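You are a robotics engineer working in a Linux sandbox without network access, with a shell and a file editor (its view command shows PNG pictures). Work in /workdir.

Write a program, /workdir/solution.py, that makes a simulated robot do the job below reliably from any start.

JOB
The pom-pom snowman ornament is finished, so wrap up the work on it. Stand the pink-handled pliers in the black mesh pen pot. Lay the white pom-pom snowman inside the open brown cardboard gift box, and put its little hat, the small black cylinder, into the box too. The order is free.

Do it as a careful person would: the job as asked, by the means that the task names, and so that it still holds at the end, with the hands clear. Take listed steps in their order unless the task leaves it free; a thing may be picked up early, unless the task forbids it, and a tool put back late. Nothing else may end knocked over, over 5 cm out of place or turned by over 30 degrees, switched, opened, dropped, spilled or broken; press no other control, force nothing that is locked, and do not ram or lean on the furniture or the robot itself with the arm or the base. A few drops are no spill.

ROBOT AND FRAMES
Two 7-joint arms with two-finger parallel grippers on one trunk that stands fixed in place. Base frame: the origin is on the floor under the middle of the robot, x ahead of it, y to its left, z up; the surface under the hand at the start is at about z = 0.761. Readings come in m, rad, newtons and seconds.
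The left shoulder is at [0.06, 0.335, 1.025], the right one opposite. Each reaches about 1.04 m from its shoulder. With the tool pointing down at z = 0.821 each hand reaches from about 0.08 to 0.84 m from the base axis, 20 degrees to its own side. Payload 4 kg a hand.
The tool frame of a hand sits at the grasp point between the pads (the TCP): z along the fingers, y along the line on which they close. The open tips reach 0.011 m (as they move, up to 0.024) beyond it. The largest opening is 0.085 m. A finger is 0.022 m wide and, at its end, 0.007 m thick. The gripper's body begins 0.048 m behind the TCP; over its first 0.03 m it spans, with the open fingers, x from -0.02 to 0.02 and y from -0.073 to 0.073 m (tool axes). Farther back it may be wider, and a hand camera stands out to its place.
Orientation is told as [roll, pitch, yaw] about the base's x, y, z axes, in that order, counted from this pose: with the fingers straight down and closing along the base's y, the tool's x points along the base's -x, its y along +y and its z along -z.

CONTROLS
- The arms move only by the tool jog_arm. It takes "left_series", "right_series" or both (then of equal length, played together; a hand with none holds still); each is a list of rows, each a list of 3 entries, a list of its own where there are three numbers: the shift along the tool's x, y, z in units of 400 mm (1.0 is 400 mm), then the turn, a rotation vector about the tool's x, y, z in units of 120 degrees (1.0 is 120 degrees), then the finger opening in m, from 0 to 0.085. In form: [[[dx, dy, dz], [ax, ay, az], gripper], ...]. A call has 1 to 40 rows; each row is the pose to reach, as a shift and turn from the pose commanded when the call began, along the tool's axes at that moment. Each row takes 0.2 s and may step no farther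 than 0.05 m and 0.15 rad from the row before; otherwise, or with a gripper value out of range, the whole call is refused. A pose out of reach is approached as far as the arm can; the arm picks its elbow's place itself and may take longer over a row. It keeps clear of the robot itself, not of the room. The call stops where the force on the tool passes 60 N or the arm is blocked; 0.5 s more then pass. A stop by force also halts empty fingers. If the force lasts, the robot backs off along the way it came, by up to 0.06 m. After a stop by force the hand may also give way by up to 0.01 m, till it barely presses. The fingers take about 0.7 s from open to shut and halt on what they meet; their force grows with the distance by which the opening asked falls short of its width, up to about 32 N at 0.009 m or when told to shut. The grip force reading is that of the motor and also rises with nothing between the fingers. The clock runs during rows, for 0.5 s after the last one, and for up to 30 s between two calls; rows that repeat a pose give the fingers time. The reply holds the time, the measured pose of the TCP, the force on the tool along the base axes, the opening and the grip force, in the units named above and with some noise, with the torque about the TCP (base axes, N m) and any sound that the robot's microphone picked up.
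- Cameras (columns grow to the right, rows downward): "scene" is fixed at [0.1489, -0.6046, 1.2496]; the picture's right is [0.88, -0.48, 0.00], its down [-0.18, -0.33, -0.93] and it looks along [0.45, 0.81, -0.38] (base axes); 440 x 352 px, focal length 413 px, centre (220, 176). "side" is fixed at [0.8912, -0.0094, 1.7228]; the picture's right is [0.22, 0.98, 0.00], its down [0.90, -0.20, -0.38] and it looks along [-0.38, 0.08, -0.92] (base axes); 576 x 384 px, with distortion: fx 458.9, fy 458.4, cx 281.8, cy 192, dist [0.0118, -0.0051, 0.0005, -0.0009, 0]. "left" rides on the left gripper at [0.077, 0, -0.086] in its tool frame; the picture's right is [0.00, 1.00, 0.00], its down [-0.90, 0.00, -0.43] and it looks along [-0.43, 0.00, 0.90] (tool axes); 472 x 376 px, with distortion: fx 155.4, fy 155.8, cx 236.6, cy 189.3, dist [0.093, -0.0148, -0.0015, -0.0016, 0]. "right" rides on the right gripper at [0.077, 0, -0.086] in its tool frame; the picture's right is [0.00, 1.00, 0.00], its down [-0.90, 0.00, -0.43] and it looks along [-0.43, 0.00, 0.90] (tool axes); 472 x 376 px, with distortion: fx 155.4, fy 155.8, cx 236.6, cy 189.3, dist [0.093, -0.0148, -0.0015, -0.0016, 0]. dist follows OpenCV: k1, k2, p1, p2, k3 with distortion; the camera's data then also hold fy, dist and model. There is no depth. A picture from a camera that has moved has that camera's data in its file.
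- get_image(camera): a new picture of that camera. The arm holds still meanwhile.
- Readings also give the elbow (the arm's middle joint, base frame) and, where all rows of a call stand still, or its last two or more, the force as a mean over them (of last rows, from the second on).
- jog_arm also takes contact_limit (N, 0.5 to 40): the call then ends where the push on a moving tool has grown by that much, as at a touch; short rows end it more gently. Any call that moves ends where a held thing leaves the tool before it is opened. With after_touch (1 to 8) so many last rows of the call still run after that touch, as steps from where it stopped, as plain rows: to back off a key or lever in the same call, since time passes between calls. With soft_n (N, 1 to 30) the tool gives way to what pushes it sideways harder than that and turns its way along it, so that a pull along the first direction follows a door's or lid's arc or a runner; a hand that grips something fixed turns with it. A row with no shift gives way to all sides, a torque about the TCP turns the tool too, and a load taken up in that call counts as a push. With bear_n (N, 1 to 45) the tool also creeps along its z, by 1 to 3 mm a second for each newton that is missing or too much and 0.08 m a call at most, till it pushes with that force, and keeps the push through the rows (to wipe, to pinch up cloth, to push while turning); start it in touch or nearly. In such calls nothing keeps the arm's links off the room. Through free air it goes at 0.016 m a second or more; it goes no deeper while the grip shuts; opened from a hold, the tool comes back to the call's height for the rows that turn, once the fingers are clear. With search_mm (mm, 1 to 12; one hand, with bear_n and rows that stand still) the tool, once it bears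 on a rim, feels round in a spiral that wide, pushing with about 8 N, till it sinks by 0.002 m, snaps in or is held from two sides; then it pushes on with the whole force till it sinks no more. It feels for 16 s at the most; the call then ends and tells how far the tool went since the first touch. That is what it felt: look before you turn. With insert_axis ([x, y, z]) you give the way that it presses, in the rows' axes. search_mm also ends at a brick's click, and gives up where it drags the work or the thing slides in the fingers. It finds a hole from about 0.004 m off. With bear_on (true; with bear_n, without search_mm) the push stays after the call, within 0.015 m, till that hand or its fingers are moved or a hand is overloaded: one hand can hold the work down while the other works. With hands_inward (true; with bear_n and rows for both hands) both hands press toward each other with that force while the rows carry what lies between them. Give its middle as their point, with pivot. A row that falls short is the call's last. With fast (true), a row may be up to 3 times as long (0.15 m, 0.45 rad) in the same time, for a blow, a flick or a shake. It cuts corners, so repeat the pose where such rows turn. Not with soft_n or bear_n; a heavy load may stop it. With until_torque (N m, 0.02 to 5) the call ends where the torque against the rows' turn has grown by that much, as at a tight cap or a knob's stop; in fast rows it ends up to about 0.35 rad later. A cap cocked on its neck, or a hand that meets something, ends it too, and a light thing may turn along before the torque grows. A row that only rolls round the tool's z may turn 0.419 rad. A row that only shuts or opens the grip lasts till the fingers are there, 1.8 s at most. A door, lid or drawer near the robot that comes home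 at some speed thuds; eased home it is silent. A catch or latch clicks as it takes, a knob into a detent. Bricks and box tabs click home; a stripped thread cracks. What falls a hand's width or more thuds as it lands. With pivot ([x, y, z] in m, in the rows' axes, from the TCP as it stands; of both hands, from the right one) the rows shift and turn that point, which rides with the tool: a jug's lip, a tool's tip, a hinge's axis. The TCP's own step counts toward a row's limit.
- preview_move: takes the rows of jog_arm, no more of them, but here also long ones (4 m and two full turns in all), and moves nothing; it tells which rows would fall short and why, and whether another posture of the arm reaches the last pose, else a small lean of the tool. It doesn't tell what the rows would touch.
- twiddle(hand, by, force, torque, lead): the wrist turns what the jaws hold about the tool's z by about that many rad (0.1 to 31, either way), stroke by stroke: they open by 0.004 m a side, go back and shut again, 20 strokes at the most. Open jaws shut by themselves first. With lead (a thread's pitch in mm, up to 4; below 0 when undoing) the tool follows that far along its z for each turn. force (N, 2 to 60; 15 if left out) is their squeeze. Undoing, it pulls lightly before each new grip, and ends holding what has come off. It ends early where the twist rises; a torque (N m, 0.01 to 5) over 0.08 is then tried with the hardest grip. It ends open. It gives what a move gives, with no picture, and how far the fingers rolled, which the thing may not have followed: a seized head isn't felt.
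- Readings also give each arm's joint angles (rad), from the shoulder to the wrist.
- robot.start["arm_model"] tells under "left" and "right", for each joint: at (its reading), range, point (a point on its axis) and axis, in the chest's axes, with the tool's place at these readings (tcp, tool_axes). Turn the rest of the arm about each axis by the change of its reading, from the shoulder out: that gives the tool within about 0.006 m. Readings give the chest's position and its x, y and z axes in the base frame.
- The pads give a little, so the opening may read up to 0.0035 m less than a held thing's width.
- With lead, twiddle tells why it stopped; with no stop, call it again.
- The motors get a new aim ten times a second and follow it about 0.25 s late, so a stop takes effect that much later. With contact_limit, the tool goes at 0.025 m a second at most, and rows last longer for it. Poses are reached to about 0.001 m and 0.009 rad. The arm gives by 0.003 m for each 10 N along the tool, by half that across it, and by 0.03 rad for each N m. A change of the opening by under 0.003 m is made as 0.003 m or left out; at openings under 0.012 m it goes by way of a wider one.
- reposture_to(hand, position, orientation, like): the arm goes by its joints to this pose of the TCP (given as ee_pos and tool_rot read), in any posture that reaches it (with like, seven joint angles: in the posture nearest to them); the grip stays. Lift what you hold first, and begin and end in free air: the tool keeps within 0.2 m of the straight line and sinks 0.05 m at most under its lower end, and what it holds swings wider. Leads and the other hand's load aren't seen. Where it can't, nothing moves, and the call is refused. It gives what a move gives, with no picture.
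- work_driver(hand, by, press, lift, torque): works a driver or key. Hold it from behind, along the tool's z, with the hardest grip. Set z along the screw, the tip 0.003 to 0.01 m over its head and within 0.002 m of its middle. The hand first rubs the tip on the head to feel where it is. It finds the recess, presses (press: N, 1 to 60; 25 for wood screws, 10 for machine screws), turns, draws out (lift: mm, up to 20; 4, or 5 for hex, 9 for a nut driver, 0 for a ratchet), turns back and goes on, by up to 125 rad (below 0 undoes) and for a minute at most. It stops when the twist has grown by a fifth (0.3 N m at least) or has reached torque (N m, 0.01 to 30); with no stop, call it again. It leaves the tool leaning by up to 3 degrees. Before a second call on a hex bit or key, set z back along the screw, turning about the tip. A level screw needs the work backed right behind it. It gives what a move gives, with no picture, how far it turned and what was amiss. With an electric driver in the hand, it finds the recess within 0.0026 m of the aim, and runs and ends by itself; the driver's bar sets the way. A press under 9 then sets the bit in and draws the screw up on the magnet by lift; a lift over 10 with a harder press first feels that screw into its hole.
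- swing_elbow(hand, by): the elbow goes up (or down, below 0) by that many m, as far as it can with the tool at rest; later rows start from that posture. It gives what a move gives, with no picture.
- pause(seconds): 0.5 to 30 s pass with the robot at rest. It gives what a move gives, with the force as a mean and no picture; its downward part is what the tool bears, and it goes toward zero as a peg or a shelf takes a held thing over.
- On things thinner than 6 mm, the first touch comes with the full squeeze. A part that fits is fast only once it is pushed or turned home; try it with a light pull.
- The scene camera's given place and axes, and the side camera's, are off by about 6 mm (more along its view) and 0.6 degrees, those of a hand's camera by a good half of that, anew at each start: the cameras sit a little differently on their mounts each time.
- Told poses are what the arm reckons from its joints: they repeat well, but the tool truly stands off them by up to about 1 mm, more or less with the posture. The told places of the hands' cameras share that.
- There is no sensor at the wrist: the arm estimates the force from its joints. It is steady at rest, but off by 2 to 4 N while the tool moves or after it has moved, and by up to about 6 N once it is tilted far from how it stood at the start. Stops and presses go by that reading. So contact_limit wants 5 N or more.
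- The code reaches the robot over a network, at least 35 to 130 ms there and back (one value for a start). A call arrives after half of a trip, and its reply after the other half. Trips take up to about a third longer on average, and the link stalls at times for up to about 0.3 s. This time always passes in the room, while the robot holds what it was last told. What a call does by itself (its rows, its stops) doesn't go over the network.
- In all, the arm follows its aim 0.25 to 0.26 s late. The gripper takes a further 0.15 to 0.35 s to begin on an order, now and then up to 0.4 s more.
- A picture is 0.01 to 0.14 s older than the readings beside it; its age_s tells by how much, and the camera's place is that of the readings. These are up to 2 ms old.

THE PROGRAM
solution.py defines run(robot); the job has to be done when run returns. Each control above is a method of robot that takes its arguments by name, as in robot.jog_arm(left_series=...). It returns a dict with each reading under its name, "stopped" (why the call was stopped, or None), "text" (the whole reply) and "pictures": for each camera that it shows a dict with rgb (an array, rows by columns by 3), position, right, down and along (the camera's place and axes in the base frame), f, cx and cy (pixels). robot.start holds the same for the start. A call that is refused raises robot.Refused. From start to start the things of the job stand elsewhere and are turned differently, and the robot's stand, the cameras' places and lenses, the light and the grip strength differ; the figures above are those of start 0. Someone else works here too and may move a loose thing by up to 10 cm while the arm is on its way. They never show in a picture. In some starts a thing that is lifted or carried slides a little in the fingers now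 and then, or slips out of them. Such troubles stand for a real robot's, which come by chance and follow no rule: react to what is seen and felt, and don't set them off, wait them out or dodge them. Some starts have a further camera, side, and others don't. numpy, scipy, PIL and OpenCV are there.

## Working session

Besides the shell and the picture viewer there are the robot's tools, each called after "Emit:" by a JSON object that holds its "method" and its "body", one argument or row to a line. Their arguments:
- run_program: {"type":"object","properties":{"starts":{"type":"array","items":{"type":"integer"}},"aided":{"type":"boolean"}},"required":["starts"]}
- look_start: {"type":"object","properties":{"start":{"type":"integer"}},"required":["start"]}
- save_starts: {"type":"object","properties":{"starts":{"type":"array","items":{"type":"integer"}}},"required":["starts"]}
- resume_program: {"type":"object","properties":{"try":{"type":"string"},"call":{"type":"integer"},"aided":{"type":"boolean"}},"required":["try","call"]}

Start 0 reads:
t: 0.0
left_ee_pos: [0.436, 0.1473, 1.1378]
left_tool_rot: [0.0, 0.0, 0.0]
left_ft_force: [0.0, 0.0, 0.0]
left_torque: [0.0, 0.0, 0.0]
left_grip_width: 0.0853
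left_grasp_force: 0.1
left_joint angles: [-0.002, 0.312, -0.665, 1.257, 0.19, 1.634, 2.515]
left_elbow: [0.1858, 0.337, 1.426]
right_ee_pos: [0.4243, -0.1767, 1.0983]
right_tool_rot: [0.0, 0.0, 0.0]
right_ft_force: [0.0, 0.0, 0.0]
right_torque: [0.0, 0.0, 0.0]
right_grip_width: 0.0853
right_grasp_force: 0.1
right_joint angles: [-0.188, 0.281, -0.789, 1.449, 0.199, 1.494, 2.545]
right_elbow: [0.169, -0.3579, 1.43]
chest position: [-0.0001, 0.0002, 1.0247]
chest axes: [[1.0, -0.0002, 0.0], [0.0002, 1.0, 0.0], [0.0, 0.0, 1.0]]
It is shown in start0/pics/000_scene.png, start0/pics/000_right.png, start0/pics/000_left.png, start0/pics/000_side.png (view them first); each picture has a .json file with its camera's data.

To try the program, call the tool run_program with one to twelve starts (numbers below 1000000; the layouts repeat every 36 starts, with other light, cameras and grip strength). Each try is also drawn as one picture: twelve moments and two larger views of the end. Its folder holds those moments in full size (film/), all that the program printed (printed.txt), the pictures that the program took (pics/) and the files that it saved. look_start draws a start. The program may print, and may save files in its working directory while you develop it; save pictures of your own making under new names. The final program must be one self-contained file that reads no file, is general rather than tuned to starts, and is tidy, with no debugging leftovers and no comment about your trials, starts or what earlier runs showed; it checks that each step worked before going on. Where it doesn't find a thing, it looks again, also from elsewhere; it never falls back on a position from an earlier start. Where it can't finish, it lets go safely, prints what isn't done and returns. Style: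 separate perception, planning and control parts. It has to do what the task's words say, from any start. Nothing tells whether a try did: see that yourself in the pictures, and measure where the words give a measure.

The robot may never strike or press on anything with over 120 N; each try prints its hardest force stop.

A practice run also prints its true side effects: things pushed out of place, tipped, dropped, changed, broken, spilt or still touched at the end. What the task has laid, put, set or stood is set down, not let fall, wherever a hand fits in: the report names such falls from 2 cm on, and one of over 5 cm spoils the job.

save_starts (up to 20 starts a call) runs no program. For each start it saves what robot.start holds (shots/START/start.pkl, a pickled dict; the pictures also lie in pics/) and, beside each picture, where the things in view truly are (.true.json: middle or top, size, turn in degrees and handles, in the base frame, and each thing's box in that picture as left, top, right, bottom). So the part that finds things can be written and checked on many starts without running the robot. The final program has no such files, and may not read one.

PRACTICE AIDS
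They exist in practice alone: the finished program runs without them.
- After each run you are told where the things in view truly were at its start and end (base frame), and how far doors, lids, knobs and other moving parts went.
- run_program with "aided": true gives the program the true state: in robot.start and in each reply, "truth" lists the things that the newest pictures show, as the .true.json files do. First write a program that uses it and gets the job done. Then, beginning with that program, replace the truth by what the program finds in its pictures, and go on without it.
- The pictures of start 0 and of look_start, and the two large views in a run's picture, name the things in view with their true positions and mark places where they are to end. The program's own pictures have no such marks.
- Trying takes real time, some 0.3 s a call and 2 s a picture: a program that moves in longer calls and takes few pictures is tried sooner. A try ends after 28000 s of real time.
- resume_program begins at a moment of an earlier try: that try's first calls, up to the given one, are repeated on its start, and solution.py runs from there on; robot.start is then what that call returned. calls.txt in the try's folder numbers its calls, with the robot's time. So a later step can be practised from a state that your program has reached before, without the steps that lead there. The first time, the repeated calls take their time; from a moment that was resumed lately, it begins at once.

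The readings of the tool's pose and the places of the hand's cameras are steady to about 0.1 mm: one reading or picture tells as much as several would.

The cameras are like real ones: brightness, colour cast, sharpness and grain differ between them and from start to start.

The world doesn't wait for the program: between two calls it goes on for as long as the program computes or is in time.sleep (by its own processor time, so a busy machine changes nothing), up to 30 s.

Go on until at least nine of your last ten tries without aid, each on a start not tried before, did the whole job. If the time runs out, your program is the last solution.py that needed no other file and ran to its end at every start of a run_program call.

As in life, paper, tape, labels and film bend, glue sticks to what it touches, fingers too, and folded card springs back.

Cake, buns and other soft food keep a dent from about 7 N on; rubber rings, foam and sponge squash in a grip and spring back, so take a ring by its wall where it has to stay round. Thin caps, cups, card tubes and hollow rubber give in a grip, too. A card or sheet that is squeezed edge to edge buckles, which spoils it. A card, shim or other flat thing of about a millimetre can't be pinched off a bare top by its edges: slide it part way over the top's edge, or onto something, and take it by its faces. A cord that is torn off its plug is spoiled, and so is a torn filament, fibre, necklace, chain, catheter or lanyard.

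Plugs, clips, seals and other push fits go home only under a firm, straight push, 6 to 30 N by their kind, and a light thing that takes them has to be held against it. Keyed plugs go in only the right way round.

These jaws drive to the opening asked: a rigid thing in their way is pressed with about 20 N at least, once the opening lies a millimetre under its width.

```bash
cd /workdir; ls -laR . | head -50; for f in start0/pics/*.json; do echo $f; cat $f; echo; done; nproc; free -g; python3 -V; pip list 2>/dev/null
```

```text
.:
total 16
drwxr-xr-x  4 agent agent 4096 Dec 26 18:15 .
drwxr-xr-x 22 root  root  4096 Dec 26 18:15 ..
drwxr-xr-x  2 agent agent 4096 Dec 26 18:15 pics
drwxr-xr-x  3 agent agent 4096 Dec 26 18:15 start0

./pics:
total 8
drwxr-xr-x 2 agent agent 4096 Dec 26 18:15 .
drwxr-xr-x 4 agent agent 4096 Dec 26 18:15 ..

./start0:
total 12
drwxr-xr-x 3 agent agent 4096 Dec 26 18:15 .
drwxr-xr-x 4 agent agent 4096 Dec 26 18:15 ..
drwxr-xr-x 2 agent agent 4096 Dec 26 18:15 pics

./start0/pics:
total 1068
drwxr-xr-x 2 agent agent   4096 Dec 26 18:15 .
drwxr-xr-x 3 agent agent   4096 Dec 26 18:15 ..
-rw-r--r-- 1 agent agent    275 Jan  1  1970 000_left.json
-rw-r--r-- 1 agent agent 259463 Jan  1  1970 000_left.png
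-rw-r--r-- 1 agent agent    275 Jan  1  1970 000_right.json
-rw-r--r-- 1 agent agent 220803 Jan  1  1970 000_right.png
-rw-r--r-- 1 agent agent    198 Jan  1  1970 000_scene.json
-rw-r--r-- 1 agent agent 253024 Jan  1  1970 000_scene.png
-rw-r--r-- 1 agent agent    276 Jan  1  1970 000_side.json
-rw-r--r-- 1 agent agent 331685 Jan  1  1970 000_side.png
start0/pics/000_left.json
{"position": [0.3588, 0.1485, 1.2246], "right": [0.001, 1.0, -0.0001], "down": [0.9026, -0.0009, 0.4305], "along": [0.4305, -0.0006, -0.9026], "f": 155.4, "cx": 236.6, "cy": 189.3, "fy": 155.8, "dist": [0.093, -0.0148, -0.0015, -0.0016, 0], "model": "radial", "age_s": 0.043}
start0/pics/000_right.json
{"position": [0.3481, -0.1764, 1.1842], "right": [0.0012, 1.0, 0.0007], "down": [0.9023, -0.0014, 0.4311], "along": [0.4311, 0.0001, -0.9023], "f": 155.4, "cx": 236.6, "cy": 189.3, "fy": 155.8, "dist": [0.093, -0.0148, -0.0015, -0.0016, 0], "model": "radial", "age_s": 0.024}
start0/pics/000_scene.json
{"position": [0.1489, -0.6046, 1.2496], "right": [0.8751, -0.484, 0.0], "down": [-0.1833, -0.3315, -0.9255], "along": [0.4479, 0.8099, -0.3788], "f": 412.6, "cx": 220.0, "cy": 176.0, "age_s": 0.047}
start0/pics/000_side.json
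{"position": [0.8912, -0.0094, 1.7228], "right": [0.2206, 0.9754, 0.0], "down": [0.9004, -0.2036, -0.3845], "along": [-0.375, 0.0848, -0.9231], "f": 458.9, "cx": 281.8, "cy": 192.0, "fy": 458.4, "dist": [0.0118, -0.0051, 0.0005, -0.0009, 0], "model": "radial", "age_s": 0.043}
2
               total        used        free      shared  buff/cache   available
Mem:               3           0           3           0           0           3
Swap:              0           0           0
Python 3.13.15
```

View /workdir/start0/pics/000_scene.png

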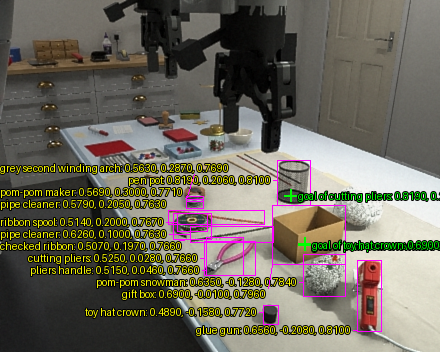

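View /workdir/start0/pics/000_right.png

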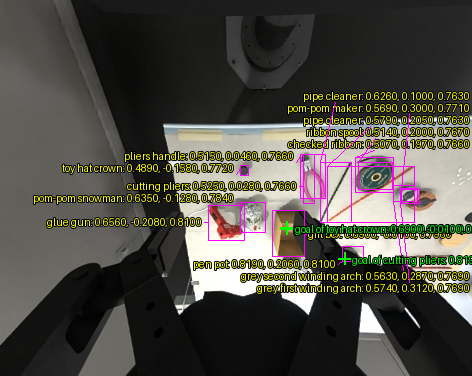

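View /workdir/start0/pics/000_left.png

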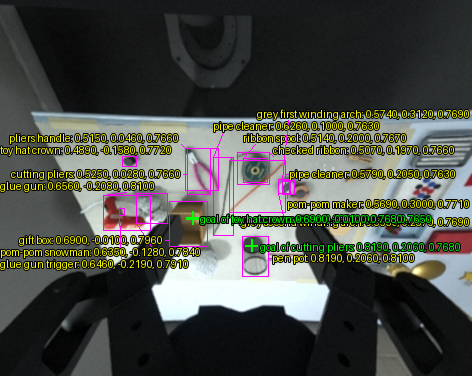

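View /workdir/start0/pics/000_side.png

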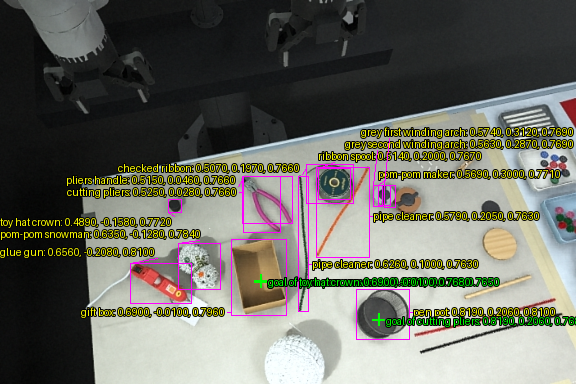

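Emit:
{"method": "save_starts", "body": {
  "starts": [0,1,2,3,4,5,6,7,8,9,10,11,12,13,14,15,16,17,18,19]
}}

```text
shots/0: start.pkl, pics/000_scene.true.json, pics/000_right.true.json, pics/000_left.true.json, pics/000_side.true.json
shots/1: start.pkl, pics/000_scene.true.json, pics/000_right.true.json, pics/000_left.true.json, pics/000_side.true.json
shots/2: start.pkl, pics/000_scene.true.json, pics/000_right.true.json, pics/000_left.true.json, pics/000_side.true.json
shots/3: start.pkl, pics/000_scene.true.json, pics/000_right.true.json, pics/000_left.true.json, pics/000_side.true.json
shots/4: start.pkl, pics/000_scene.true.json, pics/000_right.true.json, pics/000_left.true.json, pics/000_side.true.json
shots/5: start.pkl, pics/000_scene.true.json, pics/000_right.true.json, pics/000_left.true.json, pics/000_side.true.json
shots/6: start.pkl, pics/000_scene.true.json, pics/000_right.true.json, pics/000_left.true.json, pics/000_side.true.json
shots/7: start.pkl, pics/000_scene.true.json, pics/000_right.true.json, pics/000_left.true.json, pics/000_side.true.json
shots/8: start.pkl, pics/000_scene.true.json, pics/000_right.true.json, pics/000_left.true.json, pics/000_side.true.json
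shots/9: start.pkl, pics/000_scene.true.json, pics/000_right.true.json, pics/000_left.true.json, pics/000_side.true.json
shots/10: start.pkl, pics/000_scene.true.json, pics/000_right.true.json, pics/000_left.true.json, pics/000_side.true.json
shots/11: start.pkl, pics/000_scene.true.json, pics/000_right.true.json, pics/000_left.true.json, pics/000_side.true.json
shots/12: start.pkl, pics/000_scene.true.json, pics/000_right.true.json, pics/000_left.true.json, pics/000_side.true.json
shots/13: start.pkl, pics/000_scene.true.json, pics/000_right.true.json, pics/000_left.true.json, pics/000_side.true.json
shots/14: start.pkl, pics/000_scene.true.json, pics/000_right.true.json, pics/000_left.true.json, pics/000_side.true.json
shots/15: start.pkl, pics/000_scene.true.json, pics/000_right.true.json, pics/000_left.true.json, pics/000_side.true.json
shots/16: start.pkl, pics/000_scene.true.json, pics/000_right.true.json, pics/000_left.true.json, pics/000_side.true.json
shots/17: start.pkl, pics/000_scene.true.json, pics/000_right.true.json, pics/000_left.true.json, pics/000_side.true.json
shots/18: start.pkl, pics/000_scene.true.json, pics/000_right.true.json, pics/000_left.true.json, pics/000_side.true.json
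shots/19: start.pkl, pics/000_scene.true.json, pics/000_right.true.json, pics/000_left.true.json, pics/000_side.true.json
```

```bash
cd /workdir; ls -R shots | head -40; python3 -c "
import numpy, scipy, cv2, PIL
print(numpy.__version__, scipy.__version__, cv2.__version__, PIL.__version__)"; python3 -c "import matplotlib" ; python3 -c "import sklearn"; python3 -c "import torch"; which gcc g++ cc
```

```text
shots:
0
1
10
11
12
13
14
15
16
17
18
19
2
3
4
5
6
7
8
9

shots/0:
pics
start.pkl

shots/0/pics:
000_left.json
000_left.png
000_left.true.json
000_right.json
000_right.png
000_right.true.json
000_scene.json
000_scene.png
000_scene.true.json
000_side.json
000_side.png
000_side.true.json

2.3.5 1.16.1 4.12.0 12.3.0Traceback (most recent call last):
  File "<string>", line 1, in <module>
    import matplotlib
ModuleNotFoundError: No module named 'matplotlib'
Traceback (most recent call last):
  File "<string>", line 1, in <module>
    import sklearn
ModuleNotFoundError: No module named 'sklearn'
Traceback (most recent call last):
  File "<string>", line 1, in <module>
    import torch
ModuleNotFoundError: No module named 'torch'
which: no gcc in (/usr/local/sbin:/usr/local/bin:/usr/sbin:/usr/bin:/sbin:/bin)
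which: no g++ in (/usr/local/sbin:/usr/local/bin:/usr/sbin:/usr/bin:/sbin:/bin)
which: no cc in (/usr/local/sbin:/usr/local/bin:/usr/sbin:/usr/bin:/sbin:/bin)
```

```bash
cd /workdir; cat shots/0/pics/000_side.true.json; echo; python3 -c "
import pickle
d=pickle.load(open('shots/0/start.pkl','rb'))
for k,v in d.items():
    if k=='pictures':
        for c,p in v.items(): print(c,{a:(b if a!='rgb' else b.shape) for a,b in p.items()})
    else: print(k,':',v)
"
```

```text
{"time_s": 0.0, "things": [{"name": "cutting pliers", "centre": [0.525, 0.028, 0.766], "size": [0.157, 0.04, 0.013], "yaw": -154.0, "tilt": 0, "foot_top_z": [0.759, 0.773], "box": [243, 176, 280, 232]}, {"name": "pen pot", "centre": [0.819, 0.206, 0.81], "size": [0.08, 0.08, 0.098], "yaw": 174.0, "tilt": 0, "foot_top_z": [0.761, 0.859], "box": [356, 289, 409, 339]}, {"name": "pom-pom snowman", "centre": [0.635, -0.128, 0.784], "corners": [[0.681, -0.13, 0.783], [0.665, -0.094, 0.769], [0.592, -0.134, 0.786], [0.621, -0.163, 0.778]], "top_z": 0.813, "box": [178, 243, 220, 289]}, {"name": "gift box", "top": [0.69, -0.01, 0.765], "size": [0.119, 0.079], "yaw": 0.0}, {"name": "toy hat crown", "centre": [0.489, -0.158, 0.772], "size": [0.025, 0.025, 0.022], "yaw": -150.0, "tilt": 0, "foot_top_z": [0.761, 0.783], "box": [168, 199, 181, 212]}, {"name": "gift box", "centre": [0.69, -0.01, 0.796], "size": [0.125, 0.085, 0.07], "yaw": 0.0, "tilt": 0, "foot_top_z": [0.761, 0.831], "box": [231, 239, 286, 315]}, {"name": "glue gun", "centre": [0.656, -0.208, 0.81], "size": [0.143, 0.026, 0.098], "yaw": 48.0, "tilt": 0, "foot_top_z": [0.761, 0.859], "box": [130, 263, 191, 303]}, {"name": "glue gun trigger", "centre": [0.646, -0.219, 0.791], "handles": [[0.646, -0.22, 0.787]], "moves": "turns", "axis": [-0.74, 0.67,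 0.0], "pivot": [0.657, -0.208, 0.805], "now": -0.0, "shut_open": [0.0, 16.0]}, {"name": "checked ribbon", "centre": [0.507, 0.197, 0.766], "corners": [[0.556, 0.18, 0.77], [0.54, 0.236, 0.77], [0.471, 0.215, 0.761], [0.475, 0.145, 0.761]], "top_z": 0.772, "own_corners": [[0.498, 0.223, 0.763], [0.475, 0.145, 0.761], [0.476, 0.145, 0.77], [0.498, 0.223, 0.772]], "lies_open": 0.36, "box": [306, 164, 353, 203]}, {"name": "ribbon spool", "centre": [0.514, 0.2, 0.767], "size": [0.072, 0.072, 0.013], "yaw": -24.0, "tilt": 0, "foot_top_z": [0.761, 0.774], "box": [318, 168, 350, 199]}, {"name": "pliers handle", "centre": [0.515, 0.046, 0.766], "handles": [[0.54, 0.07, 0.766]], "moves": "turns", "axis": [0.0, 0.0, 1.0], "pivot": [0.473, 0.013, 0.766], "now": -0.0, "shut_open": [0.0, 38.0], "box": [242, 176, 292, 223]}, {"name": "pipe cleaner", "centre": [0.579, 0.205, 0.763], "corners": [[0.668, 0.121, 0.763], [0.49, 0.289, 0.763], [0.49, 0.289, 0.763], [0.668, 0.121, 0.763]], "top_z": 0.763, "box": [316, 167, 369, 257]}, {"name": "grey second winding arch", "centre": [0.563, 0.287, 0.769], "moves": "turns", "axis": [0.0, 0.0, -1.0], "pivot": [0.551, 0.304, 0.77], "now": 0.0, "shut_open": [0.0, 120.0], "box": [373, 185, 382, 206]}, {"name": "pom-pom maker", "centre": [0.569, 0.3, 0.771], "size": [0.045, 0.024, 0.02], "yaw": -15.0, "tilt": 0, "foot_top_z": [0.761, 0.78], "box": [378, 185, 390, 205]}, {"name": "pipe cleaner", "centre": [0.626, 0.1, 0.763], "corners": [[0.771, 0.057, 0.763], [0.477, 0.129, 0.763], [0.477, 0.129, 0.763], [0.771, 0.057, 0.763]], "top_z": 0.763, "box": [298, 176, 308, 311]}, {"name": "grey first winding arch", "centre": [0.574, 0.312, 0.769], "moves": "turns", "axis": [0.0, 0.0, -1.0], "pivot": [0.587, 0.295, 0.77], "now": -0.0, "shut_open": [0.0, 120.0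], "box": [384, 185, 395, 207]}]}
stopped : None
text : t: 0.0
left_ee_pos: [0.436, 0.1473, 1.1378]
left_tool_rot: [0.0, 0.0, 0.0]
left_ft_force: [0.0, 0.0, 0.0]
left_torque: [0.0, 0.0, 0.0]
left_grip_width: 0.0853
left_grasp_force: 0.1
left_joint angles: [-0.002, 0.312, -0.665, 1.257, 0.19, 1.634, 2.515]
left_elbow: [0.1858, 0.337, 1.426]
right_ee_pos: [0.4243, -0.1767, 1.0983]
right_tool_rot: [0.0, 0.0, 0.0]
right_ft_force: [0.0, 0.0, 0.0]
right_torque: [0.0, 0.0, 0.0]
right_grip_width: 0.0853
right_grasp_force: 0.1
right_joint angles: [-0.188, 0.281, -0.789, 1.449, 0.199, 1.494, 2.545]
right_elbow: [0.169, -0.3579, 1.43]
chest position: [-0.0001, 0.0002, 1.0247]
chest axes: [[1.0, -0.0002, 0.0], [0.0002, 1.0, 0.0], [0.0, 0.0, 1.0]]
t : 0.0
left_ee_pos : [0.436, 0.1473, 1.1378]
left_tool_rot : [0.0, 0.0, 0.0]
left_ft_force : [0.0, 0.0, 0.0]
left_torque : [0.0, 0.0, 0.0]
left_grip_width : 0.0853
left_grasp_force : 0.1
left_joint angles : [-0.002, 0.312, -0.665, 1.257, 0.19, 1.634, 2.515]
left_elbow : [0.1858, 0.337, 1.426]
right_ee_pos : [0.4243, -0.1767, 1.0983]
right_tool_rot : [0.0, 0.0, 0.0]
right_ft_force : [0.0, 0.0, 0.0]
right_torque : [0.0, 0.0, 0.0]
right_grip_width : 0.0853
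right_grasp_force : 0.1
right_joint angles : [-0.188, 0.281, -0.789, 1.449, 0.199, 1.494, 2.545]
right_elbow : [0.169, -0.3579, 1.43]
chest position : [-0.0001, 0.0002, 1.0247]
chest axes : [[1.0, -0.0002, 0.0], [0.0002, 1.0, 0.0], [0.0, 0.0, 1.0]]
scene {'position': array([ 0.1489, -0.6046,  1.2496]), 'right': array([ 0.8751, -0.484 ,  0.    ]), 'down': array([-0.1833, -0.3315, -0.9255]), 'along': array([ 0.4479,  0.8099, -0.3788]), 'f': 412.6, 'cx': 220.0, 'cy': 176.0, 'age_s': 0.047, 'rgb': (352, 440, 3)}
right {'position': array([ 0.3481, -0.1764,  1.1842]), 'right': array([1.2e-03, 1.0e+00, 7.0e-04]), 'down': array([ 0.9023, -0.0014,  0.4311]), 'along': array([ 4.311e-01,  1.000e-04, -9.023e-01]), 'f': 155.4, 'cx': 236.6, 'cy': 189.3, 'fy': 155.8, 'dist': array([ 0.093 , -0.0148, -0.0015, -0.0016,  0.    ]), 'model': 'radial', 'age_s': 0.024, 'rgb': (376, 472, 3)}
left {'position': array([0.3588, 0.1485, 1.2246]), 'right': array([ 1.e-03,  1.e+00, -1.e-04]), 'down': array([ 9.026e-01, -9.000e-04,  4.305e-01]), 'along': array([ 4.305e-01, -6.000e-04, -9.026e-01]), 'f': 155.4, 'cx': 236.6, 'cy': 189.3, 'fy': 155.8, 'dist': array([ 0.093 , -0.0148, -0.0015, -0.0016,  0.    ]), 'model': 'radial', 'age_s': 0.043, 'rgb': (376, 472, 3)}
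side {'position': array([ 0.8912, -0.0094,  1.7228]), 'right': array([0.2206, 0.9754, 0.    ]), 'down': array([ 0.9004, -0.2036, -0.3845]), 'along': array([-0.375 ,  0.0848, -0.9231]), 'f': 458.9, 'cx': 281.8, 'cy': 192.0, 'fy': 458.4, 'dist': array([ 0.0118, -0.0051,  0.0005, -0.0009,  0.    ]), 'model': 'radial', 'age_s': 0.043, 'rgb': (384, 576, 3)}
arm_model : {'left': {'at': [-0.00227, 0.31311, -0.66567, 1.25734, 0.19111, 1.63345, 2.51432], 'range': [[-3.05433, 3.05433], [-2.19911, 2.19911], [-3.05433, 3.05433], [0.03491, 2.53073], [-3.05433, 3.05433], [-2.04204, 2.04204], [-3.05433, 3.05433]], 'point': [[0.06, 0.33, -0.1284], [0.06, 0.3354, 0.0], [0.1248, 0.3419, 0.2002], [0.1858, 0.337, 0.4015], [0.3505, 0.2099, 0.4158], [0.436, 0.1477, 0.4225], [0.4359, 0.1475, 0.2551]], 'axis': [[0.0, 0.0, -1.0], [-0.0023, 1.0, 0.0], [0.308, 0.0007, 0.9514], [0.5858, 0.7878, -0.1902], [0.8081, -0.5857, 0.0629], [0.5869, 0.8097, -0.0007], [-0.0002, -0.0007, -1.0]], 'slides': [False, False, False, False, False, False, False], 'tcp': [0.4359, 0.1474, 0.113], 'tool_axes': [[-1.0, -0.0001, 0.0002], [-0.0001, 1.0, -0.0007], [-0.0002, -0.0007, -1.0]]}, 'right': {'at': [-0.18832, 0.28013, -0.78906, 1.4481, 0.19844, 1.4947, 2.54556], 'range': [[-3.05433, 3.05433], [-2.19911, 2.19911], [-3.05433, 3.05433], [0.03491, 2.53073], [-3.05433, 3.05433], [-2.04204, 2.04204], [-3.05433, 3.05433]], 'point': [[0.06, -0.33, -0.1284], [0.059, -0.3353, 0.0], [0.1149, -0.3524, 0.2022], [0.1687, -0.3581, 0.4056], [0.3372, -0.2362, 0.3911], [0.4245, -0.1768, 0.3831], [0.4245, -0.1766, 0.2156]], 'axis': [[0.0, 0.0, 1.0], [0.1872, 0.9823, 0.0], [-0.2716, 0.0518, -0.961], [-0.538, 0.8198, 0.1962], [-0.8252, -0.5597, 0.0757], [-0.5614, 0.8276, -0.0003], [-0.0004, 0.0001, 1.0]], 'slides': [False, False, False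, False, False, False, False], 'tcp': [0.4246, -0.1767, 0.0736], 'tool_axes': [[-1.0, 0.0001, -0.0004], [0.0001, 1.0, -0.0001], [0.0004, -0.0001, -1.0]]}}
```

Emit:
{"method": "save_starts", "body": {
  "starts": [20,21,22,23,24,25,26,27,28,29,30,31,32,33,34,35]
}}

```text
shots/20: start.pkl, pics/000_scene.true.json, pics/000_right.true.json, pics/000_left.true.json, pics/000_side.true.json
shots/21: start.pkl, pics/000_scene.true.json, pics/000_right.true.json, pics/000_left.true.json, pics/000_side.true.json
shots/22: start.pkl, pics/000_scene.true.json, pics/000_right.true.json, pics/000_left.true.json, pics/000_side.true.json
shots/23: start.pkl, pics/000_scene.true.json, pics/000_right.true.json, pics/000_left.true.json, pics/000_side.true.json
shots/24: start.pkl, pics/000_scene.true.json, pics/000_right.true.json, pics/000_left.true.json, pics/000_side.true.json
shots/25: start.pkl, pics/000_scene.true.json, pics/000_right.true.json, pics/000_left.true.json, pics/000_side.true.json
shots/26: start.pkl, pics/000_scene.true.json, pics/000_right.true.json, pics/000_left.true.json, pics/000_side.true.json
shots/27: start.pkl, pics/000_scene.true.json, pics/000_right.true.json, pics/000_left.true.json, pics/000_side.true.json
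shots/28: start.pkl, pics/000_scene.true.json, pics/000_right.true.json, pics/000_left.true.json, pics/000_side.true.json
shots/29: start.pkl, pics/000_scene.true.json, pics/000_right.true.json, pics/000_left.true.json, pics/000_side.true.json
shots/30: start.pkl, pics/000_scene.true.json, pics/000_right.true.json, pics/000_left.true.json, pics/000_side.true.json
shots/31: start.pkl, pics/000_scene.true.json, pics/000_right.true.json, pics/000_left.true.json, pics/000_side.true.json
shots/32: start.pkl, pics/000_scene.true.json, pics/000_right.true.json, pics/000_left.true.json, pics/000_side.true.json
shots/33: start.pkl, pics/000_scene.true.json, pics/000_right.true.json, pics/000_left.true.json, pics/000_side.true.json
shots/34: start.pkl, pics/000_scene.true.json, pics/000_right.true.json, pics/000_left.true.json, pics/000_side.true.json
shots/35: start.pkl, pics/000_scene.true.json, pics/000_right.true.json, pics/000_left.true.json, pics/000_side.true.json
```

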